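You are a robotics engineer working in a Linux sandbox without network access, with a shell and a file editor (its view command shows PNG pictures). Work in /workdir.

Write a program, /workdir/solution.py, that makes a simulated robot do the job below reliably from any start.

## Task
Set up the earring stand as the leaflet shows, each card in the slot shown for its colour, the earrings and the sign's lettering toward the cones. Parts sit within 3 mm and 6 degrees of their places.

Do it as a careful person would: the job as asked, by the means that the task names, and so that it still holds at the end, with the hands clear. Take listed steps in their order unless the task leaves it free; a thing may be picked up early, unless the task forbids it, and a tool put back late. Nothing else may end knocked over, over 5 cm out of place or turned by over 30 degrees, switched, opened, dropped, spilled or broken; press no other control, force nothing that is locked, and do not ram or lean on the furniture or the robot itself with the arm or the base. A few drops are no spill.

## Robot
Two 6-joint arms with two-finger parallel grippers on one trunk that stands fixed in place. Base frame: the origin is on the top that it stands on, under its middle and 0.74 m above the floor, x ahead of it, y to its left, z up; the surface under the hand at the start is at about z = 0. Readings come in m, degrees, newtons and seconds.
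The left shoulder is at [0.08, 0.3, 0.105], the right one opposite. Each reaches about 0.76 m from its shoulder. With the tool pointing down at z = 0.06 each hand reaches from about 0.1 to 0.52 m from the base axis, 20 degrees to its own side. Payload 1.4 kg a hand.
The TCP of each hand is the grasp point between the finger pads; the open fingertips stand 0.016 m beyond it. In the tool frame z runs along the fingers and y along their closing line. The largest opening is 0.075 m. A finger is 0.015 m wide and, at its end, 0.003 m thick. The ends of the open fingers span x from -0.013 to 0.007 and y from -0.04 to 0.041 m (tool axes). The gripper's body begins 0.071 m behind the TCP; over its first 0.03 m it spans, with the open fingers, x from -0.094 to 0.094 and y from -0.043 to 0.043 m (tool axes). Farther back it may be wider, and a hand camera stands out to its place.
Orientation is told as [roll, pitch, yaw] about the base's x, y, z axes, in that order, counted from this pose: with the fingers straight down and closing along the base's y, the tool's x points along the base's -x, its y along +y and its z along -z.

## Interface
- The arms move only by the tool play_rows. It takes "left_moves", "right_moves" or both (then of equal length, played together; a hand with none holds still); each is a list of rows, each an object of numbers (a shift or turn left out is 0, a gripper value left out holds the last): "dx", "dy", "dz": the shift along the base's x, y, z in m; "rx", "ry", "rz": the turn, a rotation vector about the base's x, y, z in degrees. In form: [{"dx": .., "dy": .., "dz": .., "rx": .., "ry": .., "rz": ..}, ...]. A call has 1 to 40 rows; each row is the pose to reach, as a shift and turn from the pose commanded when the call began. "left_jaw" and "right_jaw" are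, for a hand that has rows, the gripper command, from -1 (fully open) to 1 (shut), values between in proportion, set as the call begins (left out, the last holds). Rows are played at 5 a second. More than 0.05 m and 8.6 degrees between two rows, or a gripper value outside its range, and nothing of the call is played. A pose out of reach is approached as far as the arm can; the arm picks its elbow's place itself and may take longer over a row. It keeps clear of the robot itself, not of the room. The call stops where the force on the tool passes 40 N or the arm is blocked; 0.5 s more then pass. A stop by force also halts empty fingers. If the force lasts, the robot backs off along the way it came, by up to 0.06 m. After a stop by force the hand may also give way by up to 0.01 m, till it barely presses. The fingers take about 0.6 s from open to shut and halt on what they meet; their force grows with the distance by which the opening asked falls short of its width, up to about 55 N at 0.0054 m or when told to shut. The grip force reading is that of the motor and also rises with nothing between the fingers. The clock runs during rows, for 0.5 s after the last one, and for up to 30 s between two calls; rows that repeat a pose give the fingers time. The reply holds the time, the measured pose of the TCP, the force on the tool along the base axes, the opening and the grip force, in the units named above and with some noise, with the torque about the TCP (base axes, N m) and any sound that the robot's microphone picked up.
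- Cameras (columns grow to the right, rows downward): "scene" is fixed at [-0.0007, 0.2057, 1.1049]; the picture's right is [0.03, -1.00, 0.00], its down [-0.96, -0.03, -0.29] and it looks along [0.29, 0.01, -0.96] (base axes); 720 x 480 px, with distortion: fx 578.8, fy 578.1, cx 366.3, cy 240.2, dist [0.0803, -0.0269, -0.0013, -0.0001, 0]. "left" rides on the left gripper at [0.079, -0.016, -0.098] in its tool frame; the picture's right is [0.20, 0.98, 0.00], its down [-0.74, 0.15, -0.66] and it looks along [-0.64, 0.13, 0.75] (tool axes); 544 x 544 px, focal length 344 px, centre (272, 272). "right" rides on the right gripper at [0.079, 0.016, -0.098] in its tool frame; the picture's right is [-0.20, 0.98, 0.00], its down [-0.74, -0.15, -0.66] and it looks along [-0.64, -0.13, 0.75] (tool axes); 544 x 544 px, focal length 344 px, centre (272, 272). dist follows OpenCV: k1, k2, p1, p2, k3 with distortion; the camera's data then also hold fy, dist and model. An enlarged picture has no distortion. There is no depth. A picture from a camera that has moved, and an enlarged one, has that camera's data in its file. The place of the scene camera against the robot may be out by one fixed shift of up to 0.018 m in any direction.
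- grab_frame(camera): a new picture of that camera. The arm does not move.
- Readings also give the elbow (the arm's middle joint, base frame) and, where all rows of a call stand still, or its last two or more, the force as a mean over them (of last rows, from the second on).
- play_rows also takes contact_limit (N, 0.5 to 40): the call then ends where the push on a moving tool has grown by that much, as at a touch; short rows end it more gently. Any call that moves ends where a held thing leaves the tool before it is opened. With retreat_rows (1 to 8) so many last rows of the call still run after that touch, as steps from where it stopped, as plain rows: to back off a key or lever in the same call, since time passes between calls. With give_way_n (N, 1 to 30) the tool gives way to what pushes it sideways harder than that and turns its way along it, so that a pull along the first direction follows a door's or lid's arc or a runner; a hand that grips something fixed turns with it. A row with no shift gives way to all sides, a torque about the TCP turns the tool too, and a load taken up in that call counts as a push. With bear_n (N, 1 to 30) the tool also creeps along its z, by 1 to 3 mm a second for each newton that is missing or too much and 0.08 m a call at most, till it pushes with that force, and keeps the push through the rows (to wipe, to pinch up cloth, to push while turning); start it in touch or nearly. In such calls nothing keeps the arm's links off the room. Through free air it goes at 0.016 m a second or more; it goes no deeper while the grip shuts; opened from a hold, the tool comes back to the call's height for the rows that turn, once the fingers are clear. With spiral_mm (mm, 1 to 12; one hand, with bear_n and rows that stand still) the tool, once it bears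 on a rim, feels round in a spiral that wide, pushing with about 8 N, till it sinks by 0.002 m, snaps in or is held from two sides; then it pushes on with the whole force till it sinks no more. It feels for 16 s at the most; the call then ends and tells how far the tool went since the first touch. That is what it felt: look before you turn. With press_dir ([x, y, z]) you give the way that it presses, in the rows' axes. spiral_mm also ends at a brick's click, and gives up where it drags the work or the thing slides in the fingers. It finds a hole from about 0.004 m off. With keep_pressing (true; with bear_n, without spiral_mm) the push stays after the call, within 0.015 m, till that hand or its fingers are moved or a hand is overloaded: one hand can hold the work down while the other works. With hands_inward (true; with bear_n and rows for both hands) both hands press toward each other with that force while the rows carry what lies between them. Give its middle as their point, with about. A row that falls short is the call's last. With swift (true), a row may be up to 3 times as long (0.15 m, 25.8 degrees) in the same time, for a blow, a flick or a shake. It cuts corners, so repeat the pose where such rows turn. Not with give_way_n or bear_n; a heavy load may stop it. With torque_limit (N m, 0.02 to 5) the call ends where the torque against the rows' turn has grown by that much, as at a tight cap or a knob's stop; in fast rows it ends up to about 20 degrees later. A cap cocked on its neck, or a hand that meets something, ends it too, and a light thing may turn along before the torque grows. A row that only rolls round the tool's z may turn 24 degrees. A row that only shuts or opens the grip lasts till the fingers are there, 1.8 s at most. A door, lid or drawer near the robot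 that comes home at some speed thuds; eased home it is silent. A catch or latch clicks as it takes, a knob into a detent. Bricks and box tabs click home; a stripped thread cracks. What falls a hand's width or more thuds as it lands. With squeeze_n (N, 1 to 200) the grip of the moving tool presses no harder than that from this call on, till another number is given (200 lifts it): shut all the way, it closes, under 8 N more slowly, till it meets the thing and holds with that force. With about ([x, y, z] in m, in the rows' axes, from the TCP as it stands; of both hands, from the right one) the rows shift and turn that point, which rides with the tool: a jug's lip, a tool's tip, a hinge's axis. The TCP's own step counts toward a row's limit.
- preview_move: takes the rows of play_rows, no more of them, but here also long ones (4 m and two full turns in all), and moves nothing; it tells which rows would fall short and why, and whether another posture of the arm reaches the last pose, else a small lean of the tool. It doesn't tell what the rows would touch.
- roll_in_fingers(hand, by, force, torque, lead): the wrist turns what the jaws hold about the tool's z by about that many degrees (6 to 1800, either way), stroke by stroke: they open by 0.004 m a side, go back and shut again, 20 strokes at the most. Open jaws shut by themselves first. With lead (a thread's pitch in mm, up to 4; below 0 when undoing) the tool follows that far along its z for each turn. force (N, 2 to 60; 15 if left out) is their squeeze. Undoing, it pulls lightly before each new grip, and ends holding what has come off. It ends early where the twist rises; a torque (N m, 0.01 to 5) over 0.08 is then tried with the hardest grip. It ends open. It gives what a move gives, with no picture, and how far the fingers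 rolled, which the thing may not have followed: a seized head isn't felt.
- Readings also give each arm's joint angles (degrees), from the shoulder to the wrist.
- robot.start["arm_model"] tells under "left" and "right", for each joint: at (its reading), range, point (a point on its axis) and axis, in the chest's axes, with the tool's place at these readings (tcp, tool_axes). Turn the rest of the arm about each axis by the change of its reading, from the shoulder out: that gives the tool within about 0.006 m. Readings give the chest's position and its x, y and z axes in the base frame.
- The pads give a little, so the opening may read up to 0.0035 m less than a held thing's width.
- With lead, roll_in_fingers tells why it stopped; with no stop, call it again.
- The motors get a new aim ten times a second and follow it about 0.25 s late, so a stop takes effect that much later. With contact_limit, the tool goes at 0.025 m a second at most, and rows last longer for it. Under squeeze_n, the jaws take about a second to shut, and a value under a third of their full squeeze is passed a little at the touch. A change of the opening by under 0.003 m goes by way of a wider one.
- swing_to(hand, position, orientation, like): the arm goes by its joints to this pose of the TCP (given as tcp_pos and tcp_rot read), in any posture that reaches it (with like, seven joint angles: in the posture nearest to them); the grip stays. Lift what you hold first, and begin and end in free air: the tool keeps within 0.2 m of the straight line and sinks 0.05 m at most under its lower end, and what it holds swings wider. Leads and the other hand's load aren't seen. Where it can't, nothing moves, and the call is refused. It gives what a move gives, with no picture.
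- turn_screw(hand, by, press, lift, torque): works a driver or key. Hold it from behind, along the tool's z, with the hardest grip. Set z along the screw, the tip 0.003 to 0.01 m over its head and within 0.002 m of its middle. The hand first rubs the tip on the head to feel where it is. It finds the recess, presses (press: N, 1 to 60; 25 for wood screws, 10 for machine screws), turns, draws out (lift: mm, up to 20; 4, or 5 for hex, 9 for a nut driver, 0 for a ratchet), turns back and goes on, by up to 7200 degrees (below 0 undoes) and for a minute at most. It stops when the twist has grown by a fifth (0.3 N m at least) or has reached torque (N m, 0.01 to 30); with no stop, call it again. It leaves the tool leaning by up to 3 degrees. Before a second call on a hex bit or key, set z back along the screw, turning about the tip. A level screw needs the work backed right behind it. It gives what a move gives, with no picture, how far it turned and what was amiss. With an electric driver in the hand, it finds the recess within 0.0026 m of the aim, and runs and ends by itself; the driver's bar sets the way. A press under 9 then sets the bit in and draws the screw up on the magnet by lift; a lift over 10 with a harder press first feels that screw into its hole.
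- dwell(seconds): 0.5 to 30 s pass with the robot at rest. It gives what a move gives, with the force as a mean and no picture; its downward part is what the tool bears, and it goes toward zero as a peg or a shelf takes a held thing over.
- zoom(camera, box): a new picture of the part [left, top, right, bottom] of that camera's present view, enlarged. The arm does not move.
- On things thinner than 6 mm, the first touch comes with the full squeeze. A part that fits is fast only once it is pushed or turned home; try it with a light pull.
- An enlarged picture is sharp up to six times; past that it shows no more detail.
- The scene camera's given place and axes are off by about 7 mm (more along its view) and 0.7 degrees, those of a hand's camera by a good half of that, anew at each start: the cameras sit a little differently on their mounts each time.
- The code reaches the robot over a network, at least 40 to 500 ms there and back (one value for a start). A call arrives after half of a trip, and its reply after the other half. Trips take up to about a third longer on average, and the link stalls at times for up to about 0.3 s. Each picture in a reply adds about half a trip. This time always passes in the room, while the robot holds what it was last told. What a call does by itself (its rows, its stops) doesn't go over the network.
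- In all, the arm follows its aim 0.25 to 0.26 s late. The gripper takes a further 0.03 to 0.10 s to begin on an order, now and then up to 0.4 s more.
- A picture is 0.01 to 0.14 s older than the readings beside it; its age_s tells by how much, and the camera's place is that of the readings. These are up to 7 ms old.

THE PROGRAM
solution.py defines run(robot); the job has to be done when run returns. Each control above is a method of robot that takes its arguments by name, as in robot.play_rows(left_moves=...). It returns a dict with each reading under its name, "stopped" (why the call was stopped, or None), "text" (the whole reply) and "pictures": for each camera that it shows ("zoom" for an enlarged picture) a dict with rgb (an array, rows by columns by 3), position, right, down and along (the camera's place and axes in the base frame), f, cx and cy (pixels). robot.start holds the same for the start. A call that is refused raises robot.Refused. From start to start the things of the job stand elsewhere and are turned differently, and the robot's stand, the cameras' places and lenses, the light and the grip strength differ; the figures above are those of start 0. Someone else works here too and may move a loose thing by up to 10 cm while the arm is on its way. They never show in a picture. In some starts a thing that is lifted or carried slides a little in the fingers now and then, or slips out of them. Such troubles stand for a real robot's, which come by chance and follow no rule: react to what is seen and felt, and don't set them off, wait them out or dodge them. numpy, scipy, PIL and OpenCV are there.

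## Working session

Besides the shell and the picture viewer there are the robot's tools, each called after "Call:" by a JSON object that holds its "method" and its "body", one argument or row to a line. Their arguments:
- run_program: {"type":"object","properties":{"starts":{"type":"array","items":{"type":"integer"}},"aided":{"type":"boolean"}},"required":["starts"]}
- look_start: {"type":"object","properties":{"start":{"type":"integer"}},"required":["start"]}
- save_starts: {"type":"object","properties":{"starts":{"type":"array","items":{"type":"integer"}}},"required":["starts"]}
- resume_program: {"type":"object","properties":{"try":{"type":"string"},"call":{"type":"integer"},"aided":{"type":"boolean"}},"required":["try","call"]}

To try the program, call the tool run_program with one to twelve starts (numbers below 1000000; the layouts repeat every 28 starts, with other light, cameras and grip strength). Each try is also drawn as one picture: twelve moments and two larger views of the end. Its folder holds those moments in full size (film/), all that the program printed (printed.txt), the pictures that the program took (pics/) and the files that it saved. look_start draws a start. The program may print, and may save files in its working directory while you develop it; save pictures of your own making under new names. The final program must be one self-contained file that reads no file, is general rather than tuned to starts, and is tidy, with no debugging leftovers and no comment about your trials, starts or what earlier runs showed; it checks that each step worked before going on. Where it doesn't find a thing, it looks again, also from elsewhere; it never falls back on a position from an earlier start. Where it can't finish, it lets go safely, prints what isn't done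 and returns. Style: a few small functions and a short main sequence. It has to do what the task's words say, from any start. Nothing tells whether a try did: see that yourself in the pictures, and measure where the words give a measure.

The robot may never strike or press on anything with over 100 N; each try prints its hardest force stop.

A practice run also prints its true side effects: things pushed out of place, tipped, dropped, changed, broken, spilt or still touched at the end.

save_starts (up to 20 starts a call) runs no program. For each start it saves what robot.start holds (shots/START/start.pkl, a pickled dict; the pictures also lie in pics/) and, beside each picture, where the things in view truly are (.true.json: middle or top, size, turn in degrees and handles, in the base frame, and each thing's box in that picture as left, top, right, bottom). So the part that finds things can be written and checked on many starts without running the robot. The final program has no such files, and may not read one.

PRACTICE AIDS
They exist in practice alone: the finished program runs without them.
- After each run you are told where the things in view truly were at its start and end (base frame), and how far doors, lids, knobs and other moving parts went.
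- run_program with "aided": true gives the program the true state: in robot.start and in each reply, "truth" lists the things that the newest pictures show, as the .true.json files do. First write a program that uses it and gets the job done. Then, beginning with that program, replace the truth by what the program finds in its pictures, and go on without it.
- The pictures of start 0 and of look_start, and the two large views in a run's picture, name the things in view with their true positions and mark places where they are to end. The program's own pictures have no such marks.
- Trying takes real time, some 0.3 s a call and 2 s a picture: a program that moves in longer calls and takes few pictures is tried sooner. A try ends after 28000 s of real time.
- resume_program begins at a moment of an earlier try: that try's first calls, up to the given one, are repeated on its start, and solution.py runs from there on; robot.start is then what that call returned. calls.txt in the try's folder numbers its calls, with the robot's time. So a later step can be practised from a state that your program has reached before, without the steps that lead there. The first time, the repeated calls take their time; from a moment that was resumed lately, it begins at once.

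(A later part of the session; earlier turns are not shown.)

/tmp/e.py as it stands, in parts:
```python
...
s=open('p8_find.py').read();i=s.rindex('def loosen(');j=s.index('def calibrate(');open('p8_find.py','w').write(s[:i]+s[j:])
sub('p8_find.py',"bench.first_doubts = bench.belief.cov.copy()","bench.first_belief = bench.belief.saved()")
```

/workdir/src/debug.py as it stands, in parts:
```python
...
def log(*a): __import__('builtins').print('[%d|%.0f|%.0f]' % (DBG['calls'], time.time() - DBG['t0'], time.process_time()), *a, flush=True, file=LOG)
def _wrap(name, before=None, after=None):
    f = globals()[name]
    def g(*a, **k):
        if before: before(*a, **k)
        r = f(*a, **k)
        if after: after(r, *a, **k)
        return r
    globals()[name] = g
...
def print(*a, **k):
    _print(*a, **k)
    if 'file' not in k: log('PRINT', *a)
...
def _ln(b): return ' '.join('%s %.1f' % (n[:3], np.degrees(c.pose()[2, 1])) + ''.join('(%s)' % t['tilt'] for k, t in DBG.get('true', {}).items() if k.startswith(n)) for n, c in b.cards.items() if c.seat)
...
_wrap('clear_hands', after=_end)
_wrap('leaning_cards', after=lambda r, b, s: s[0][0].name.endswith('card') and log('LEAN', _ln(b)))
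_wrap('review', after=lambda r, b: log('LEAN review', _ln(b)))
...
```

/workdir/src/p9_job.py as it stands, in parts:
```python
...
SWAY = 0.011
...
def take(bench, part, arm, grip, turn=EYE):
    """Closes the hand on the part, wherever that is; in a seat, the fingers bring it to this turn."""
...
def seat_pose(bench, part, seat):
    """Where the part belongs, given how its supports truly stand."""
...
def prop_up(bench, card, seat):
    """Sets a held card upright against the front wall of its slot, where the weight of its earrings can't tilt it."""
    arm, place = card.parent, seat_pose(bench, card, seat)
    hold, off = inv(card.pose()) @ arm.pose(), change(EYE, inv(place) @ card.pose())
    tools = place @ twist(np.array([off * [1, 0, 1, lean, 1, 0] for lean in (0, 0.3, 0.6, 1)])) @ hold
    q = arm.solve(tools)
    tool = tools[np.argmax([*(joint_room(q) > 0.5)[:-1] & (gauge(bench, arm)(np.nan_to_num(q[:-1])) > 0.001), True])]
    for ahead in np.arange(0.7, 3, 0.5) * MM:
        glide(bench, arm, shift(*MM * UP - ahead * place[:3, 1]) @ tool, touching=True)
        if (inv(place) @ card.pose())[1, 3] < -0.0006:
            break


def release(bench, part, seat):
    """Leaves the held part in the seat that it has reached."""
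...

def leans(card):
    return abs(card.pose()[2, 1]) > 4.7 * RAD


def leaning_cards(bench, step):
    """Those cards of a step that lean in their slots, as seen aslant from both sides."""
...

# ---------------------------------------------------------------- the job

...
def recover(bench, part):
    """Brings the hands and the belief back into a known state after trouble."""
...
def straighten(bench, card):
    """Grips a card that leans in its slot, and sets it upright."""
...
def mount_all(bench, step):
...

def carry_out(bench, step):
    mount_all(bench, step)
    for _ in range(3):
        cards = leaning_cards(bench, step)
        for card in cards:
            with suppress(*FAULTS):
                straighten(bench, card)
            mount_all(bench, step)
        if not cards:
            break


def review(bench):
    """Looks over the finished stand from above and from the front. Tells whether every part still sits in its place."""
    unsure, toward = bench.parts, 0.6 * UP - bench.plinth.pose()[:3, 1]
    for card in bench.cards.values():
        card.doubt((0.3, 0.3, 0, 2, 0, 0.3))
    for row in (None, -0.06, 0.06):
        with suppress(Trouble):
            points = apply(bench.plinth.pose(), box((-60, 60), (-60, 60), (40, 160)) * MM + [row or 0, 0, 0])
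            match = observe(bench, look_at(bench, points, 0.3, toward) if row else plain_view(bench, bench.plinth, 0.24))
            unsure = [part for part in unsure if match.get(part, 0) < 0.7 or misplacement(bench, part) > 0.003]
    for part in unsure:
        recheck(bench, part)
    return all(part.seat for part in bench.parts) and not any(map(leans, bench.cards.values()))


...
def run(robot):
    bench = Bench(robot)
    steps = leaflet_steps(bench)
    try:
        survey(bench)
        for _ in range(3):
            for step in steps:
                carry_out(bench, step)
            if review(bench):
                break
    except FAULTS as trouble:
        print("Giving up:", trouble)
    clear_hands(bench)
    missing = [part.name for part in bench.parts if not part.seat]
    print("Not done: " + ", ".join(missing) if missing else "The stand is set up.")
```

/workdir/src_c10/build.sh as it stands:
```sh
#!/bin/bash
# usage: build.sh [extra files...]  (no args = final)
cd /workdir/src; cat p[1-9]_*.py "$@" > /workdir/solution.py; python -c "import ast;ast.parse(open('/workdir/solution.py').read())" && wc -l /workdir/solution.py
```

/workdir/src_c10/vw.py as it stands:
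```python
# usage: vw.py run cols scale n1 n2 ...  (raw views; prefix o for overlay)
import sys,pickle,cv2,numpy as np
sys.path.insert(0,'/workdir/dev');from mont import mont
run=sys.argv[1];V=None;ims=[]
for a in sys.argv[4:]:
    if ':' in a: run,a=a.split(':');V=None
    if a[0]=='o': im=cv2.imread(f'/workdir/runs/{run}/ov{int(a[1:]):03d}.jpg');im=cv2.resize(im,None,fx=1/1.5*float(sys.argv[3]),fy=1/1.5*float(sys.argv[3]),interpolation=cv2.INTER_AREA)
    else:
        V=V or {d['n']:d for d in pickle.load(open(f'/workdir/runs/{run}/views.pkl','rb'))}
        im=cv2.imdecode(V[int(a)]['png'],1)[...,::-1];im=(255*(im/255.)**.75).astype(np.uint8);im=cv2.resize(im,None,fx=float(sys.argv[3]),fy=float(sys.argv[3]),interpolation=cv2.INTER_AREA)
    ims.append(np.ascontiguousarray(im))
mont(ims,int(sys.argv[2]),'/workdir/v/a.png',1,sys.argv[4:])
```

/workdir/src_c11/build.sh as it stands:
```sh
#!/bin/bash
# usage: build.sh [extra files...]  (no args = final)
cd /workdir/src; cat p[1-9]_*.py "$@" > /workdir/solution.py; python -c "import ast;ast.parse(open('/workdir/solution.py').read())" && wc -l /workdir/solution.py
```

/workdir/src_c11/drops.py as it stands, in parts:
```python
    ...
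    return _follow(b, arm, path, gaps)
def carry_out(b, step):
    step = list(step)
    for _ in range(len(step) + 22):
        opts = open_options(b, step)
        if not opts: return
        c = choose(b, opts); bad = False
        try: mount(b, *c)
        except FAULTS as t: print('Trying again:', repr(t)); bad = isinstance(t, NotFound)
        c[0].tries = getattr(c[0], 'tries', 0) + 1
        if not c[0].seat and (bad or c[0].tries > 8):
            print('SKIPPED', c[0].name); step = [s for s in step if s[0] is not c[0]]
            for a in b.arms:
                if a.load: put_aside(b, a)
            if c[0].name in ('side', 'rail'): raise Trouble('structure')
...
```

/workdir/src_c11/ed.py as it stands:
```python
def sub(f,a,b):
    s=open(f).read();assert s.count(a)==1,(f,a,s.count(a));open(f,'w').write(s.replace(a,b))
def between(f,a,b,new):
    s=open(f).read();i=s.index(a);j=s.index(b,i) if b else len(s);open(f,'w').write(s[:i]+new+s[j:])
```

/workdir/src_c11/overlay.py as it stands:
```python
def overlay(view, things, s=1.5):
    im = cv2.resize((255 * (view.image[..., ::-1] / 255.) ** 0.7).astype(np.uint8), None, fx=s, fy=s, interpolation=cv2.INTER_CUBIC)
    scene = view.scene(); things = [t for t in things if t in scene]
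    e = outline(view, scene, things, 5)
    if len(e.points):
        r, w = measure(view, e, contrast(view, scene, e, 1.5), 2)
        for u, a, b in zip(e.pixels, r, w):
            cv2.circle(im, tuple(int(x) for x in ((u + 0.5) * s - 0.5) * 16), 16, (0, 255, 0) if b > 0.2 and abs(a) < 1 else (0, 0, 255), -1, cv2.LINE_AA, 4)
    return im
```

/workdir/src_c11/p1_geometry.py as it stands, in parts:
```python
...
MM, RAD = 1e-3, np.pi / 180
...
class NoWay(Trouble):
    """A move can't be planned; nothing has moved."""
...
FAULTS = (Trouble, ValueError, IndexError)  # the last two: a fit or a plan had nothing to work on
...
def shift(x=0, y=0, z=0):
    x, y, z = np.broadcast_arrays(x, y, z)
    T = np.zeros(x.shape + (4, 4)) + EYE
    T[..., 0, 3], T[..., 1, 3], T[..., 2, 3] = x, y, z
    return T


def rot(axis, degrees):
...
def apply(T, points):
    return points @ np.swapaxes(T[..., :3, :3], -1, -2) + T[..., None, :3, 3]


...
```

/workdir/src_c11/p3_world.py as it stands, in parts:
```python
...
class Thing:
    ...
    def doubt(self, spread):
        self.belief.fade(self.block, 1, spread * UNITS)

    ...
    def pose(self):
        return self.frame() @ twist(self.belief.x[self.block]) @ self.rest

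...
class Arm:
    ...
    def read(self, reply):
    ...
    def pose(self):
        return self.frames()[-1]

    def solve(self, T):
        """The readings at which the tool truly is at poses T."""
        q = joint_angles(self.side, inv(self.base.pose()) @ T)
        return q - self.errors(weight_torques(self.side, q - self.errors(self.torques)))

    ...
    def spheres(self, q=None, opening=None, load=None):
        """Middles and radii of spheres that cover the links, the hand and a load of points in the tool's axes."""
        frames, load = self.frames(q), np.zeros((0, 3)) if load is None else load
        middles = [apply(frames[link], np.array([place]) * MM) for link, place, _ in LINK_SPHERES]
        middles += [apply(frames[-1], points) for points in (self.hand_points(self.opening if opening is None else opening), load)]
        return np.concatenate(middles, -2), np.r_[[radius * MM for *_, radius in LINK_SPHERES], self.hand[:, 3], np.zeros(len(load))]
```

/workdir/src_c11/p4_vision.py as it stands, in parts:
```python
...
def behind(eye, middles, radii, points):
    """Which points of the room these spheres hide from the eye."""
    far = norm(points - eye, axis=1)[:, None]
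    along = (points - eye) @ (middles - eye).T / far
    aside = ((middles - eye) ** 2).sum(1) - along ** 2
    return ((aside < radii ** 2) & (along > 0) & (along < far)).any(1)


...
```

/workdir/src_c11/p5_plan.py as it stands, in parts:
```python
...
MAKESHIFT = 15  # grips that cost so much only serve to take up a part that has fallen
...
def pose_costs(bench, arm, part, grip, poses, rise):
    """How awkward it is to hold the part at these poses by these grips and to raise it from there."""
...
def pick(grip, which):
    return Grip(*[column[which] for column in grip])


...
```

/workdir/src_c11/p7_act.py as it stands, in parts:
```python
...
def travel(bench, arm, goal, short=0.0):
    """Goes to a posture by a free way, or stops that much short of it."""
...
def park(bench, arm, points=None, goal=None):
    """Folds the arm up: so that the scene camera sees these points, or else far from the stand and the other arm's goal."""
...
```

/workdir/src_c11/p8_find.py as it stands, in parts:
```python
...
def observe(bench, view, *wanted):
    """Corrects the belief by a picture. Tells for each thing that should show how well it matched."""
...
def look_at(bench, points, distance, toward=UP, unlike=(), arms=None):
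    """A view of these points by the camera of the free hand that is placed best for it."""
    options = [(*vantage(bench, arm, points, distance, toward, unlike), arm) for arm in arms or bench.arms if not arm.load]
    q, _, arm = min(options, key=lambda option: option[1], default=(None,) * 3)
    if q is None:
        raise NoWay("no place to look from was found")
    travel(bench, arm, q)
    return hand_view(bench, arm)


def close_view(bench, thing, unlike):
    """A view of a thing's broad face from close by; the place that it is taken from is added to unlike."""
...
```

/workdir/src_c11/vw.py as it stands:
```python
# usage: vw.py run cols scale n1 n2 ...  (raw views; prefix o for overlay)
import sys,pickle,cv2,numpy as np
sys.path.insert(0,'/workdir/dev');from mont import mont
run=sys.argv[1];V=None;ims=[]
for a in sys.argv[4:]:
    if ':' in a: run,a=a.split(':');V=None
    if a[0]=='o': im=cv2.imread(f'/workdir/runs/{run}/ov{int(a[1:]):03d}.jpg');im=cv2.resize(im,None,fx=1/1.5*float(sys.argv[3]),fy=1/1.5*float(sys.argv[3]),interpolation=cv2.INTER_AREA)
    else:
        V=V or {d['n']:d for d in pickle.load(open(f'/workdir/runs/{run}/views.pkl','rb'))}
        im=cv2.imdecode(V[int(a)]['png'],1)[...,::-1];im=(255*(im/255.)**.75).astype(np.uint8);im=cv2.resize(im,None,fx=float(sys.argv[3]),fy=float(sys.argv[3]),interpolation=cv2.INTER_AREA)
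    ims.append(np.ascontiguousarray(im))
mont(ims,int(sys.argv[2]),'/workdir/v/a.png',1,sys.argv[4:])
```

```bash
cd /workdir/src; python vw.py 026_start193 3 1 o97 o98 o174 o175 o135 o173; sed -n '/^def align/,/^def slip/p' p4_vision.py; sed -n '/^class Thing/,/^class Arm/p' p3_world.py
```

```text
def align(view, things, search=True):
    """Corrects the belief by the things' edges. Tells of each thing that should show how well it matched."""
    belief = view.camera.belief
    before, root, scene = belief.x.copy(), belief.root(), view.scene()
    edges, step = outline(view, scene, things), 7
    if len(edges.points) < 60:
        edges, step = outline(view, scene, things, 3), 3
    if len(edges.points) < 10:
        return {}
    mix = coarse_fit(view, scene, things, edges, root) if search else np.zeros(root.shape[1])
    for reach in (3, 2):
        belief.x = before + root @ mix
        scene = view.scene()
        edges = outline(view, scene, things, step)
        if len(edges.points) < 10:
            belief.x = before
            return {}
        expected = contrast(view, scene, edges, 1.5)
        offsets, weights = measure(view, edges, expected, reach)
        slopes = sensitivity(view, things, edges, root)[1]
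        offsets += slopes @ mix
        counts = np.bincount(edges.owners, minlength=len(things))
        trust = weights / (0.3 + (0.25 * MM * view.f / edges.points[:, 2]) ** 2) / (7 / step + counts[edges.owners] / 60)
        for width in (2, 1.2, 0.8, 0.6):
            weighted = slopes.T * trust / (1 + ((offsets - slopes @ mix) / width) ** 2) ** 2
            mix = np.linalg.solve(weighted @ slopes + np.eye(len(mix)), weighted @ offsets)
    plain = np.clip(norm(expected, axis=1) / 0.6, 0.15, 1)
    tolerance = np.maximum(1, 0.4 * MM * view.f / edges.points[:, 2])
    found = (weights > 0.2) & (abs(offsets - slopes @ mix) < tolerance)
    due, met = [np.bincount(edges.owners, w, len(things)) for w in (plain, plain * found)]
    match = met / (due + 1e-9)
    enough = due + counts / 2 >= 10
    weighted = weighted * ((match > GOOD_MATCH) & enough)[edges.owners]
    gain = inv(weighted @ slopes + np.eye(len(mix)))
    belief.x, belief.cov = before + root @ gain @ weighted @ offsets, root @ gain @ root.T
    return {thing: match[i] for i, thing in enumerate(things) if enough[i]}


def slip(view, thing):
class Thing:
    """Something whose pose is known, more or less, against a parent: another thing, an arm or the room."""

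    def __init__(self, belief, name, shape=None):
        self.belief, self.name, self.shape = belief, name, shape
        self.block = belief.add(np.zeros(6))
        self.parent = self.pivot = self.rest = None
        self.eyes = []

    def put(self, parent, pivot, spread, rest=EYE):
        """Its pose becomes parent, pivot, an error of that spread, rest."""
        self.parent, self.pivot, self.rest, self.eyes = parent, pivot, rest, []
        self.belief.fade(self.block, 0, spread * UNITS)
        return self

    def doubt(self, spread):
        self.belief.fade(self.block, 1, spread * UNITS)

    def found(self):
        return self.pivot is not None and (not isinstance(self.parent, Thing) or self.parent.found())

    def middle(self):
        return apply(self.pose(), self.shape.middle[None])[0]

    def frame(self):
        return (self.parent.pose() if self.parent else EYE) @ self.pivot

    def pose(self):
        return self.frame() @ twist(self.belief.x[self.block]) @ self.rest

    def motion(self):
        """How the thing moves in the room with each of the belief's errors."""
        M = self.parent.motion() if self.parent else np.zeros((6, len(self.belief.x)))
        M[:, self.block] += adjoint(self.frame() @ shift(*self.belief.x[self.block][:3]))
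        return M


DOWN = np.diag([-1.0, 1, -1, 1])
UPPER_ARM, FOREARM, WRIST, TOOL = 0.264, 0.2523, 0.074, shift(0.044, 0, 0.1662)
JOINT_AXES = (2, 1, 1, 1, 0, 2)
JOINT_LOW, JOINT_HIGH = np.array([-148, -88, 2, -88, -88, -118]), np.array([148, 118, 175, 88, 88, 118])
MASSES = ((1, (0, 0, 0.13), 1.3), (2, (0.13, 0, 0), 0.9), (3, (0, 0, -0.04), 0.7), (5, (0, 0, -0.07), 0.9))
USUAL_SAG, PLAY, FULL_OPENING = np.array([0, 0.1, 0.1, 0.5, 0.6, 0.3]), 0.1, 0.075
BLADE = ((15.3, -5, 6.2, 2.5), (-13, -27.1, 7.1, 7), (-51, -54.4, 8.3, 21.5))


def finger_shape(sign):
    cuts = [box((back, front), (0, sign * thick), [z]) for z, back, front, thick in BLADE]
    return Shape((BLACK, [np.vstack(cuts[:2]), np.vstack(cuts[1:])]),
                 (None, [box((-97, 10), (-sign * 4, sign * 27), (-46, -88)), box((-97, 10), (0, -sign * 42), (-55, -88))]))


def hand_spheres(side):
    """Rows of x, y, z, radius and the share of the opening by which each moves, in the tool's axes."""
    blade = ((14.5, -7, 3), (10, -11, 3.6), (5, -16, 4.2), (-1, -21, 5), (-8, -27, 6), (-16, -34, 8.5),
             (-25, -45, 12.5), (-36, -60, 17), (-48, -90, 23), (-60, -96, 25))
    fingers = [(x, sign * t / 2, z, t / 2, sign * 500) for sign in (1, -1) for z, back, t in blade
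               for x in np.linspace(back + t / 2, 7 - t / 2, int((7 - back - t) / max(t, 9)) + 2)]
    body = [(x, y, -78, 15, 0) for x in np.linspace(-83, -4, 4) for y in np.linspace(-32, 32, 4)]
    camera = [(88, -16 * side, -107, 22, 0)] + [(x, -side * (x + 44) / 8, x / 9 - 121, 9, 0) for x in range(-5, 75, 13)]
    motor = [(-80, 0, -98, 19, 0)] + [(-44, 0, z, 34, 0) for z in (-105, -135, -166)]
    return np.array(fingers + body + camera + motor) * MM


LINK_SPHERES = ((0, (-20, 0, -60), 52), (0, (0, 0, 0), 55), (1, (0, 0, 70), 40), (1, (0, 0, 125), 40),
                (1, (0, 0, 185), 42), (2, (0, 0, 0), 58), (2, (55, 0, 25), 52), (2, (110, 0, 14), 40),
                (2, (160, 0, 9), 40), (2, (210, 0, 4), 40), (3, (0, 0, 0), 48), (3, (45, 0, -45), 38), (3, (60, 0, -74), 38))


def joint_frames(side, q):
    """The frames after each of the six joints of an ideal arm, and that of its tool."""
    steps = (shift(0.06, 0.3 * side, 0.105) @ rot("z", q[..., 0]), shift(0.02) @ rot("y", q[..., 1]),
             shift(z=UPPER_ARM) @ rot("y", q[..., 2] - 103.76), shift(FOREARM) @ rot("y", q[..., 3] - 76.24),
             shift(z=-WRIST) @ rot("x", q[..., 4]), rot("z", q[..., 5]), DOWN @ TOOL)
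    frames = [steps[0]]
    for step in steps[1:]:
        frames.append(frames[-1] @ step)
    return frames


def joint_angles(side, T):
    """The joint angles of an ideal arm for tool poses T; NaN where it can't reach."""
    wrist = (T @ inv(TOOL))[..., :3, 3] - [0.06, 0.3 * side, 0.105]
    heading = np.arctan2(wrist[..., 1], wrist[..., 0]) / RAD
    M = rot("z", -heading) @ T @ DOWN
    pitch = np.arctan2(M[..., 0, 2], M[..., 2, 2])
    out = np.hypot(wrist[..., 0], wrist[..., 1]) - 0.02 + WRIST * np.sin(pitch)
    up = wrist[..., 2] + WRIST * np.cos(pitch)
    cos = (out ** 2 + up ** 2 - UPPER_ARM ** 2 - FOREARM ** 2) / (2 * UPPER_ARM * FOREARM)
    bend = np.arccos(np.where(abs(cos) <= 1, cos, np.nan))
    shoulder = (np.arctan2(out, up) - np.arctan2(FOREARM * np.sin(bend), UPPER_ARM + FOREARM * np.cos(bend))) / RAD
    elbow = bend / RAD + 13.76
    return np.stack([heading, shoulder, elbow, (pitch / RAD - shoulder - elbow) % 360 - 180,
                     -np.arcsin(np.clip(M[..., 1, 2], -1, 1)) / RAD, np.arctan2(M[..., 1, 0], M[..., 1, 1]) / RAD], -1)


def joint_room(q):
    """How many degrees each posture keeps from the joints' ends."""
    return np.nan_to_num(np.minimum(q - JOINT_LOW, JOINT_HIGH - q).min(-1), nan=-99)


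def wrist_reach(q):
    """How far the wrist stands out from the first joint's axis; near that axis the arm can't follow a pose."""
    upper, fore, hand = np.moveaxis(np.cumsum(q[..., 1:4], -1) * RAD, -1, 0)
    return 0.02 + UPPER_ARM * np.sin(upper) + FOREARM * np.sin(fore - 13.76 * RAD) + WRIST * np.sin(hand)


def weight_torques(side, q):
    frames = joint_frames(side, q)
    torques = np.zeros(q.shape)
    for link, place, mass in MASSES:
        point = (frames[link] @ np.r_[place, 1])[..., :3]
        for joint, F in enumerate(frames[:link + 1]):
            lever, axis = point - F[..., :3, 3], F[..., :3, JOINT_AXES[joint]]
            torques[..., joint] += 9.81 * mass * (lever[..., 0] * axis[..., 1] - lever[..., 1] * axis[..., 0])
    return torques


def camera_pose(picture):
    T = shift(*picture["position"])
    T[:3, :3] = Rotation.from_matrix(np.transpose([picture[k] for k in ("right", "down", "along")])).as_matrix()
    return T


class Arm:
```

View /workdir/v/a.png

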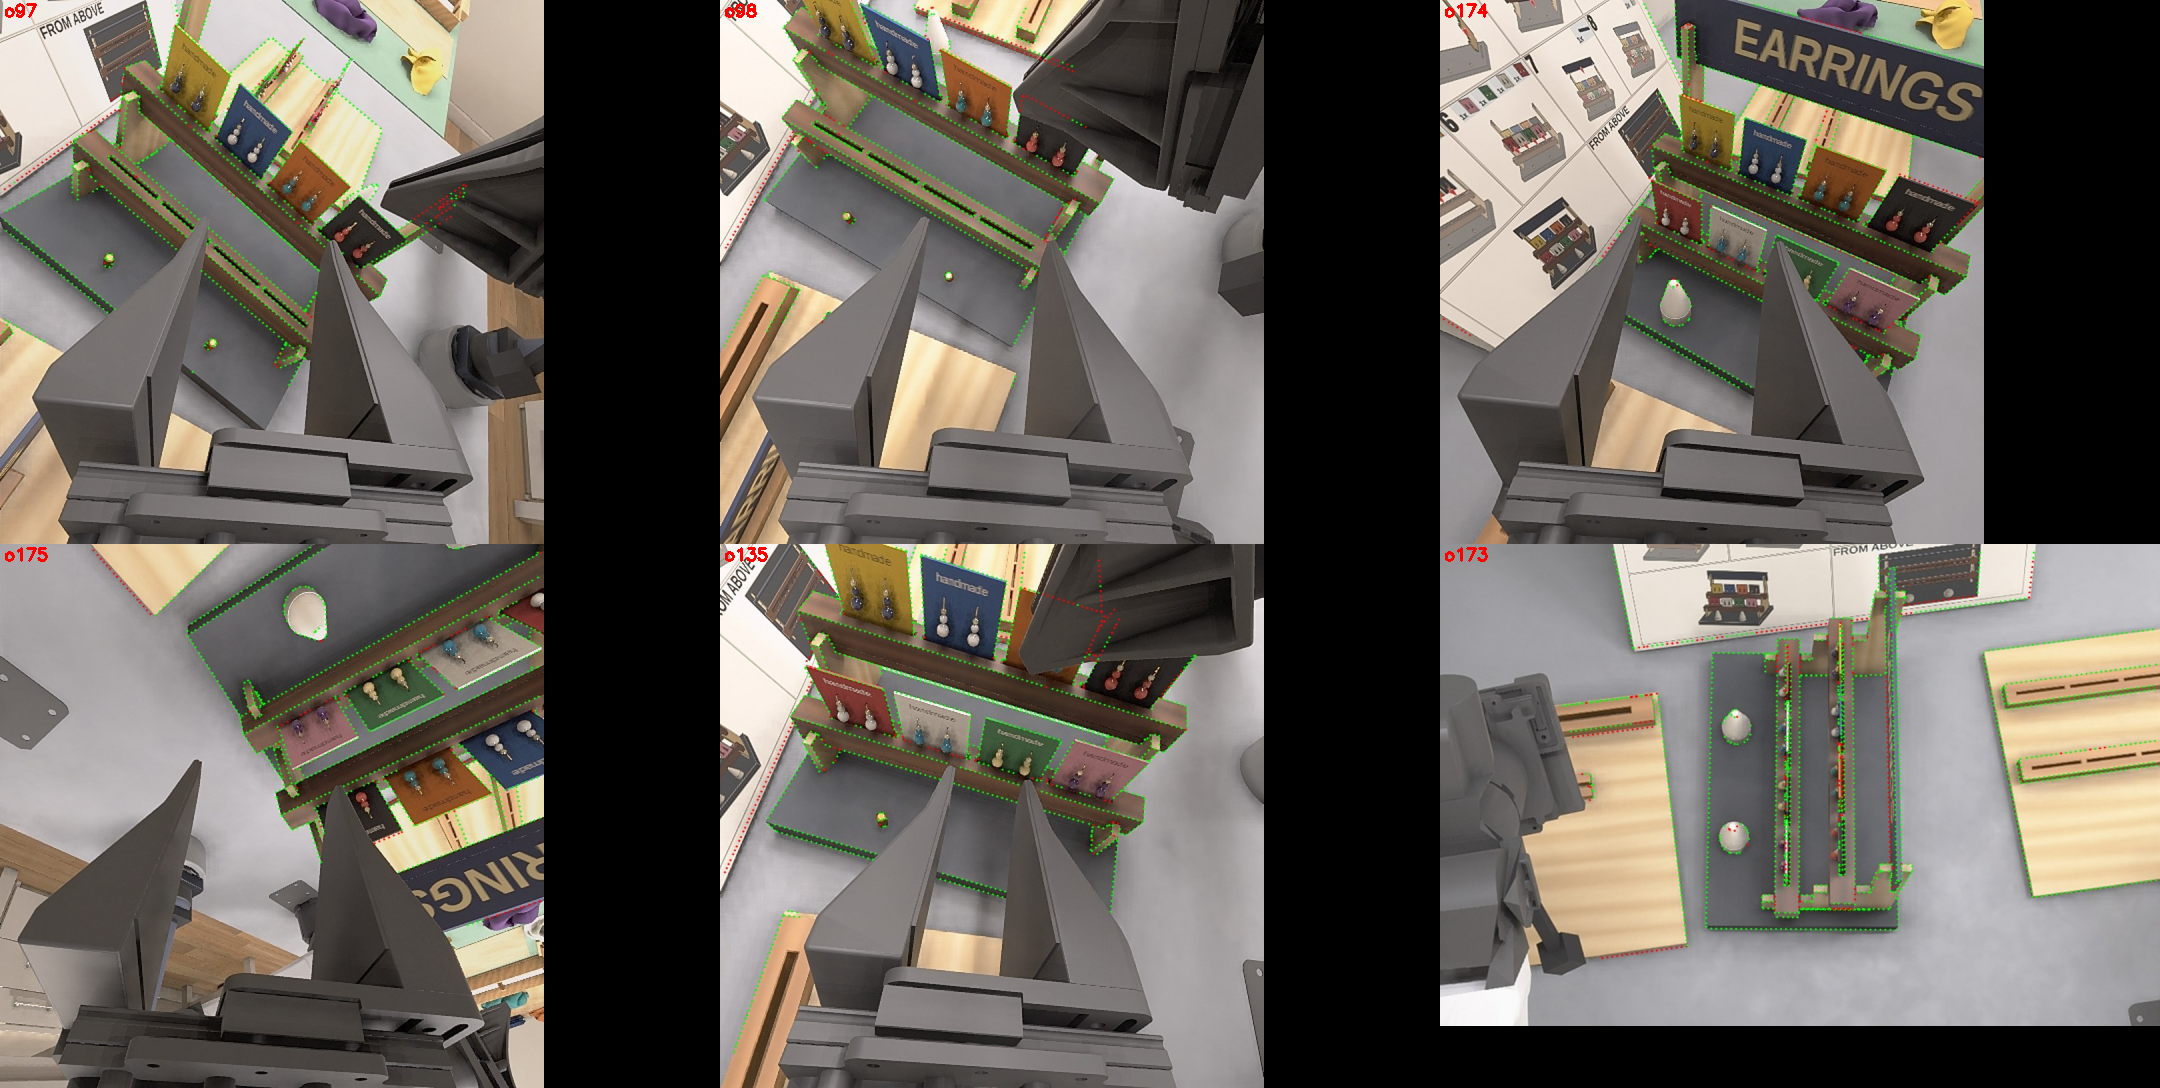

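```bash
cd /workdir/runs; for r in 026*; do echo "$r: $(grep -h "PROP" $r/log.txt | sed -E 's/^.*PROP (...)[a-z]* card rel \[ *(\S+) +(\S+) +(\S+) +(\S+).*/\1 \3,\5;/' | tr '\n' ' ')"; done; grep -n "STRAIGHTEN blue" -A14 026_start215/log.txt | head -50 | cut -c1-200
```

```text
026_start191: yel -1.1,0.2; blu -0.9,-0.1; ora -0.8,0.1; bla -0.7,0.1; red -1.,-0.1; whi -0.7,-0.; pin -1.1,0.1; gre -0.6,-0.1; 
026_start193: yel -0.3,0.4; blu -0.8,-1.5; ora -0.6,-0.1; bla -0.4,1.3; red -0.7,-0.; whi -0.6,3.; pin -1.1,-0.; gre -0.9,3.1; red -1.3,-0.2; whi -0.8,0.1; gre -1.1,-0.1; 
026_start195: yel -1.9,0.1; blu -0.7,0.1; ora -0.8,0.3; bla -0.7,1.5; yel -0.7,0.3; red 0.,0.5; whi -0.8,0.2; gre -0.9,0.2; pin -0.5,0.2; yel -0.7,0.1; bla -1.,0.1; ora -0.8,0.; 
026_start205: yel -1.1,-0.; blu -0.6,0.3; ora -0.7,0.2; bla -0.7,0.1; red -0.7,0.1; whi -0.7,-0.; gre -0.7,0.1; pin -0.4,0.5; red -0.9,0.1; yel -0.1,0.4; blu -0.5,0.3; bla -0.8,0.2; ora -0.4,0.2; 
026_start207: yel -0.9,0.4; blu -0.7,0.1; bla -0.4,1.4; ora -0.4,0.4; red -0.7,0.2; whi -0.6,1.5; pin -0.3,0.3; gre -0.7,0.1; yel -1.,0.3; blu -0.7,0.2; bla 0.2,4.2; red -1.1,-0.; whi -0.9,-0.1; 
026_start208: yel -1.3,-0.1; blu -1.4,0.2; ora -1.7,-0.1; bla -0.,0.3; yel -0.6,0.9; bla -1.,-0.2; red -0.8,2.6; whi -0.7,-0.1; pin -1.,0.1; gre -0.7,0.5; red -0.9,0.2; 
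026_start210: yel -1.5,0.; blu -0.8,0.2; ora -0.9,0.2; bla -0.7,0.2; red -0.6,-0.; whi -0.9,-0.; gre -0.7,0.; pin -0.7,-0.; 
026_start212: yel -0.7,0.1; blu -1.,-0.1; ora -1.2,-0.1; bla -0.6,-0.1; red -0.9,-0.1; whi -0.8,0.3; gre -0.7,0.1; pin -1.1,0.2; yel -0.8,0.4; 
026_start214: yel -0.9,0.1; blu -1.3,0.1; ora -0.7,0.1; bla -1.2,0.4; red -0.6,1.3; whi -1.1,-0.; gre -0.8,0.2; pin -0.7,0.1; red -0.5,0.3; 
026_start215: yel -0.7,0.; blu -1.4,0.1; ora -1.,0.3; bla -0.7,1.4; red -0.6,0.2; whi -0.7,0.1; pin -1.,0.1; gre -1.4,2.6; whi -0.7,0.5; blu -0.1,4.5; bla -1.2,-0.2; blu 0.2,4.4; ora -0.8,0.1; yel -0.3,2.6; gre -0.8,0.1; yel -1.,2.7; 
575:[471|843|86] PRINT STRAIGHTEN blue card
576-[471|843|86] fric [0.7 0.8 1.3 1.5 1.2 2.1] bias [-1.5  0.3 -2.   0.6  0.7  0.9]
577-[471|843|86] TAKE blue card left at [22.  0. 57.] z [ 0.3  0.  -1. ] x [-1.   0.  -0.3]
578-[472|844|86]      jaws l 24.5 -> 24.9 0.1
579-[473|847|86]      l 18 follow err [-0.4 -0.1  0.5] F [-0.6, -0.7, 0.0] op 24.9  
580-[474|848|86]   ov168 left plin96 card80 side86 rail86 rail76 cone68 cone100 sign100 yell100 *blue98 oran69 red 78 whit100 gree78 pink67 
581-[475|851|86]      l 8 follow err [-0.7 -0.  -0.3] F [-0.8, -0.4, 0.0] op 24.9  
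582-[476|853|86]      jaws l 0.0 -> 0.9 50.7
583-[477|854|86]      l 1 glide err [ 0.8 -0.2 -0. ] F [0.3, 0.1, 0.0] op 0.9 rel [ 0.4  0.1  1.   4.2 -0.1  0.1] 
584-[478|856|86]      l 1 glide err [ 1.2 -0.6 -0.3] F [0.1, -0.7, 0.8] op 0.9 rel [ 0.4  0.1  0.7  4.3 -0.1 -0. ] 
585-[479|858|86]      l 1 glide err [ 1.3 -0.4 -0.4] F [-0.4, 0.1, -0.3] op 0.9 rel [ 0.2 -0.2  0.7  4.4 -0.   0.1] 
586-[480|860|86]      l 1 glide err [ 2.  -0.5 -0.2] F [0.6, 0.4, -0.5] op 0.9 rel [ 0.5  0.   0.9  4.4 -0.   0.1] 
587-[481|862|86]      l 1 glide err [ 2.4 -0.5 -0.1] F [2.3, 0.6, 0.8] op 0.9 rel [ 0.5 -0.1  0.9  4.5 -0.   0. ] 
588-[481|862|86] PROP blue card rel [ 0.5 -0.1  0.9  4.5 -0.   0. ]
589-[482|864|86]      jaws l 27.5 -> 27.5 0.1
--
611:[500|897|89] PRINT STRAIGHTEN blue card
612-[501|900|89]      r 20 follow err [-0.  -0.3  2.5] F [1.2, 0.1, 0.9] op 13.6 rel [-0.2 -0.9  0.  -0.  -0.1 -0.2] 
613-[501|900|89] fric [1.6 1.  1.4 1.  1.  1.7] bias [-2.4  1.  -2.4 -0.2  2.1  1.7]
614-[501|900|89] TAKE blue card left at [22.  0. 57.] z [ 0.3  0.  -1. ] x [-1.   0.  -0.3]
615-[502|901|89]      jaws l 24.5 -> 24.8 0.0
616-[503|904|89]      l 23 follow err [0.8 0.4 1. ] F [1.2, -1.1, 1.2] op 24.8  
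617-[504|905|89]   ov174 left plin97 card83 side82 rail82 rail89 cone89 sign100 yell100 *blue94 oran79 whit100 gree91 pink80 
618-[505|906|89]      l 8 follow err [ 0.2 -0.1  1.3] F [1.1, 0.1, 0.3] op 24.8  
619-[506|908|89]      jaws l 0.0 -> 0.7 51.0
620-[507|909|89]      l 1 glide err [ 0.8 -0.5 -0.7] F [0.7, 0.3, -0.3] op 0.7 rel [ 1.   0.2 -0.8  4.  -0.2 -0.1] 
621-[508|911|89]      l 1 glide err [ 1.1 -0.5 -0.5] F [0.9, 0.1, -0.8] op 0.7 rel [ 1.4  0.3 -0.6  4.4 -0.2  0.1] 
622-[509|912|89]      l 1 glide err [ 1.4 -0.7 -0.1] F [0.5, -0.4, -0.2] op 0.7 rel [ 1.7  0.1 -0.2  4.4 -0.2  0.1] 
623-[510|914|89]      l 1 glide err [ 1.9 -0.5 -0.1] F [0.9, 0.4, -0.5] op 0.7 rel [ 1.6  0.1 -0.2  4.4 -0.2  0. ] 
624-[511|915|89]      l 1 glide err [ 2.5 -0.4  0. ] F [0.1, 0.4, 0.1] op 0.7 rel [ 1.6  0.2 -0.1  4.4 -0.2 -0. ] 
625-[511|915|89] PROP blue card rel [ 1.6  0.2 -0.1  4.4 -0.2 -0. ]
--
725:[590|1038|102] PRINT STRAIGHTEN blue card
726-[591|1041|103]      l 18 follow err [ 0.3 -0.5 -0.7] F [0.0, 0.8, -0.7] op 19.4 rel [ 0.6 -0.6 -0.2  2.4  0.   0.5] 
727-[592|1042|103]   ov197 left plin87 card89 part78 side86 side94 rail66 rail97 sign100 *yell97 *blue100 *oran96 *blac100 whit100 gree85 pink96 rel [-0.6 -0.5 -0.4  3.4 -0.1  0.5]
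728-[593|1045|103]      l 16 follow err [0.7 0.4 0. ] F [0.6, 1.2, -0.3] op 19.4 rel [-0.6 -0.5 -0.4  3.4 -0.1  0.5] 
729-[594|1046|104]   ov198 left plin100 part79 side87 rail93 rail90 cone98 cone87 sign99 *yell77 *blue100 *oran93 *blac82 red 87 whit100 gree96 pink100 rel [-0.6 -0.4 -0.5  3.4 -0.   0.5]
730-[594|1046|104] LEAN yel 3.5(3) blu 6.1(6) ora 0.9(1) bla 1.2(1) red 4.4(4) whi 2.6(3) gre -0.0(1) pin 0.2(1)
731:[594|1046|104] PRINT STRAIGHTEN blue card
732-[595|1049|104]      l 19 follow err [-0.  -0.9  0.9] F [-0.2, 0.3, 0.5] op 19.4 rel [-0.6 -0.4 -0.5  3.4 -0.   0.5] 
733-[596|1051|104]   ov199 left plin87 card88 side93 side78 rail91 rail92 cone92 sign92 *yell100 *blue88 *oran83 *blac90 whit100 gree67 pink100 rel [-0.8 -0.3 -0.6  3.2 -0.   0.5]
734-[597|1053|105]      l 11 follow err [0.5 0.1 0.5] F [-0.1, 0.2, 0.4] op 19.4 rel [-0.8 -0.3 -0.6  3.2 -0.   0.5] 
735-[598|1054|105]   ov200 left plin100 card88 part99 side95 side94 rail92 rail84 cone72 sign94 *yell100 *blue82 *oran100 *blac100 red 100 whit95 gree100 pink97 rel [-0.8 -0.1 -0.5  3.3 -0.1  0.3]
736-[598|1054|105] LEAN yel 3.4(3) blu 5.9(6) ora 1.3(1) bla 1.2(1) red 4.5(4) whi 2.6(3) gre -0.1(1) pin 0.1(1)
737:[598|1054|105] PRINT STRAIGHTEN blue card
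738-[599|1057|106]      l 11 follow err [ 0.3  1.  -0.1] F [-0.7, -0.5, -0.3] op 19.4 rel [-0.8 -0.1 -0.5  3.3 -0.1  0.3] 
739-[600|1058|106]   ov201 left plin94 card83 part78 side63 side85 rail88 rail94 cone88 cone96 sign70 yell97 blue100 *red 91 *whit99 *gree94 *pink76 rel [-0.8 -0.1 -0.4  3.4 -0.1  0.3]
740-[601|1060|106]      l 16 follow err [-0.  -0.3  1. ] F [0.7, 0.9, 0.3] op 19.4 rel [-0.8 -0.1 -0.4  3.4 -0.1  0.3] 
741-[602|1061|106]   ov202 left plin98 card71 part86 side99 side100 rail92 rail81 cone89 cone95 sign98 oran89 blac100 *whit84 *gree93 *pink100 rel [-0.8 -0.1 -0.4  3.4 -0.1  0.3]
742-[602|1061|106] LEAN yel 3.4(3) blu 5.8(6) ora 1.3(1) bla 1.2(1) red 3.3(4) whi 2.7(3) gre 0.6(1) pin 0.4(1)
```

```bash
cd /workdir/src; head -20 p1_geometry.py; grep -n "def straighten" -A18 p9_job.py; grep -n "def plain_view" -A16 p8_find.py
```

```text
"""Sets up the earring stand.

A Kalman filter holds the poses of all things and the errors of the arms and cameras; it is fed by
matching the things' edges in pictures. Each part is found, picked up, passed to the other hand
where needed, felt into its seat and checked there.
Lengths are in m and angles in degrees, except that shapes and spreads are written in mm.
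"""
from collections import namedtuple
from contextlib import suppress

import cv2
import numpy as np
from scipy.linalg import block_diag
from scipy.optimize import linear_sum_assignment
from scipy.sparse.csgraph import dijkstra
from scipy.spatial import ConvexHull
from scipy.spatial.distance import cdist
from scipy.spatial.transform import Rotation

MM, RAD = 1e-3, np.pi / 180
372:def straighten(bench, card):
373-    """Grips a card that leans in its slot, and sets it upright."""
374-    seat, grips = card.seat, pick(card.kind.grips, (card.kind.grips.cost < MAKESHIFT) & (card.kind.grips.width < 0.002))
375-    wide = grips._replace(width=grips.width + SWAY)
376-    ways = [(*way, k, arm) for arm in bench.arms for k, way in enumerate(zip(*seat_costs(bench, arm, card, wide, [seat])))]
377-    cost, (_, turn), k, arm = min(ways, key=lambda way: way[0])
378-    if cost == np.inf:
379-        raise NoWay(f"the {card.name} can't be reached")
380-    try:
381-        park(bench, bench.other(arm), goal=arm.solve(seat_pose(bench, card, seat) @ turn @ grips.pose[k]))
382-        take(bench, card, arm, pick(grips, k), turn)
383-        release(bench, card, seat)
384-    except FAULTS as trouble:
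385-        print("Trying again:", trouble)
386-        recover(bench, card)
387-
388-
389-def leaflet_steps(bench):
390-    """The steps that the leaflet shows, each as its parts with the seats that they may take."""
278:def plain_view(bench, thing, radius):
279-    """A view of a thing by the scene camera, with the arms out of the way."""
280-    for arm in bench.arms:
281-        park(bench, arm, apply(thing.pose(), thing.shape.grid))
282-    return scene_view(bench, thing.middle(), radius)
283-
284-
285-def face_plinth(bench):
286-    face_right(plain_view(bench, bench.plinth, 0.2), bench.plinth)
287-
288-
289-def face_sides(bench):
290-    view = close_view(bench, bench.sides[0], [])
291-    observe(bench, view, *bench.sides, bench.sign)
292-    for side in bench.sides:
293-        face_right(view, side)
294-
```

```bash
cd /workdir/src; python - <<'E'
exec(open('ed.py').read())
f='p9_job.py'
between(f,"def leans(card):","# ---------------------------------------------------------------- the job",'''def leaning_cards(bench, cards, limit):
    """Those of a row of cards that lean by more than the limit, as seen aslant from both sides."""
    points = np.vstack([apply(card.pose(), card.shape.corners[:8]) for card in cards])
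    for card in cards:
        card.doubt((0.3, 0.3, 0, 3, 0, 0.3))
    for side in (-0.7, 0.7):
        with suppress(Trouble):
            observe(bench, look_at(bench, points, 0.24, bench.plinth.pose()[:3, :3] @ [side, -0.8, 0.5]), *cards)
    return [card for card in cards if abs(card.pose()[2, 1]) > limit * RAD]


''')
between(f,"def straighten(bench, card):","def leaflet_steps",'''def straighten(bench, card):
    """Grips a card that leans in its slot, and sets it upright. Tells whether a hand can get at it."""
    seat, grips = card.seat, pick(card.kind.grips, (card.kind.grips.cost < MAKESHIFT) & (card.kind.grips.width < 0.002))
    ways, wide = [], grips._replace(width=grips.width + SWAY)
    for arm in bench.arms:
        for lean in (0, -2, 2):
            turn = shift(y=-0.0006) @ rot("x", lean)
            costs = 2 * abs(lean) + pose_costs(bench, arm, card, wide, seat_pose(bench, card, seat) @ turn, 0.002)
            ways.append((costs.min(), arm, pick(grips, costs.argmin()), turn))
    cost, arm, grip, turn = min(ways, key=lambda way: way[0])
    if cost == np.inf:
        return False
    try:
        park(bench, bench.other(arm), goal=arm.solve(seat_pose(bench, card, seat) @ turn @ grip.pose))
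        take(bench, card, arm, grip, turn)
        release(bench, card, seat)
    except FAULTS as trouble:
        print("Trying again:", trouble)
        with suppress(*FAULTS):
            recover(bench, card)
    return True


''')
between(f,"def carry_out(bench, step):","def review(bench):",'''def set_upright(bench, row, limit):
    for _ in range(3):
        cards = leaning_cards(bench, [card for card, _ in row], limit)
        if not sum(straighten(bench, card) for card in cards if not any(arm.load for arm in bench.arms)):
            return
        mount_all(bench, row)


def assemble(bench, steps):
    """Takes the steps in order. Leaning cards are set upright before the sign bars the way to them, and again at the end."""
    *frame, upper_row, lower_row, sign, cones = steps
    for stage, limit in (([*frame, upper_row, lower_row], 3), ([sign, cones], 4.4)):
        for step in stage:
            mount_all(bench, step)
        for row in (lower_row, upper_row):
            set_upright(bench, row, limit)


''')
sub(f,'''    for card in bench.cards.values():
        card.doubt((0.3, 0.3, 0, 2, 0, 0.3))
    for row in (None''','''    for row in (None''')
sub(f," and not any(map(leans, bench.cards.values()))","")
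sub(f,'''            for step in steps:
                carry_out(bench, step)
''','''            assemble(bench, steps)
''')
sub(f,"for ahead in np.arange(0.7, 3, 0.5) * MM:","for ahead in np.arange(1, 3.5, 0.5) * MM:")
sub(f,"[1, 3] < -0.0006:","[1, 3] < -0.00095:")
sub('p8_find.py','''        raise NoWay("no place to look from was found")
    travel(bench, arm, q)
''','''        raise NoWay("no place to look from was found")
    travel(bench, arm, q)
    other = bench.other(arm)
    if not other.load and behind(arm.camera.pose()[:3, 3], *other.spheres(), points).mean() > 0.05:
        park(bench, other)
''')
d='debug.py'
sub(d,"_wrap('leaning_cards', after=lambda r, b, s: s[0][0].name.endswith('card') and log('LEAN', _ln(b)))","_wrap('leaning_cards', after=lambda r, b, s, l: log('LEAN', s[0].name[:3], l, _ln(b)))")
sub('drops.py',"def carry_out(b, step):\n    step = list(step)\n","def mount_all(b, step):\n")
sub('drops.py',"step = [s for s in step if s[0] is not c[0]]","step[:] = [s for s in step if s[0] is not c[0]]")
E
grep -n "look_at(" p*.py | cut -c1-190; grep -n "def behind" -A8 p*.py;  export OMP_NUM_THREADS=1; ./build.sh overlay.py debug.py; (timeout 500 python t4.py 19 2>&1 | tail -3) & (timeout 500 python t4.py 11 2>&1 | tail -3); wait
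```

```text
p8_find.py:84:def look_at(bench, points, distance, toward=UP, unlike=(), arms=None):
p8_find.py:102:    view = look_at(bench, apply(thing.pose(), thing.shape.grid[::4]), 0.17 + 0.45 * sizes.max(), 0.7 * UP + 0.6 * face, unlike)
p8_find.py:136:            view = look_at(bench, area, 0.2 + radius / 2, toward / norm(toward), unlike) if by_hand else scene_view(bench, area.mean(0), radius)
p8_find.py:224:                view = look_at(bench, apply(thing.pose(), box(span(0, 0.16), span(0, 0.16), [0.02])), 0.28, unlike=unlike, arms=[arm])
p8_find.py:261:        view = look_at(bench, np.array([card.middle() for card in cards]), 0.27, toward, unlike) if side else scene_view(bench, board.middle(), 0.13)
p9_job.py:127:            view = look_at(bench, apply(part.pose(), part.shape.corners), 0.12 + radius, 2 * part.pose()[:3, :3] @ facing)
p9_job.py:275:            observe(bench, look_at(bench, points, 0.24, bench.plinth.pose()[:3, :3] @ [side, -0.8, 0.5]), *cards)
p9_job.py:446:            match = observe(bench, look_at(bench, points, 0.3, toward) if row else plain_view(bench, bench.plinth, 0.24))
p4_vision.py:62:def behind(eye, middles, radii, points):
p4_vision.py-63-    """Which points of the room these spheres hide from the eye."""
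p4_vision.py-64-    far = norm(points - eye, axis=1)[:, None]
p4_vision.py-65-    along = (points - eye) @ (middles - eye).T / far
p4_vision.py-66-    aside = ((middles - eye) ** 2).sum(1) - along ** 2
p4_vision.py-67-    return ((aside < radii ** 2) & (along > 0) & (along < far)).any(1)
p4_vision.py-68-
p4_vision.py-69-
p4_vision.py-70-def outline(view, scene, things, step=7):
2450 /workdir/solution.py
The stand is set up.
19 31 2102 225 sid:inf sid:l1 sid:l1 rai:l3 rai:l2 yel:rl17 blu:r3 ora:l6 bla:r7 bla:r7 red:l5 whi:l3 gre:r5 pin:r1 sig:lr9 con:r4 con:l3
The stand is set up.
11 45 2327 246 sid:inf sid:l0 sid:l3 rai:l2 rai:l5 yel:rl13 blu:r3 ora:rlr13 bla:r7 ora:lrl14 red:l5 whi:r6 gre:r7 pin:r2 gre:r8 sig:l4 con:inf con:l3 con:r@13 con:l3
```

```bash
cd /workdir/src
./build.sh overlay.py debug.py drops.py
```

```text
2484 /workdir/solution.py
```

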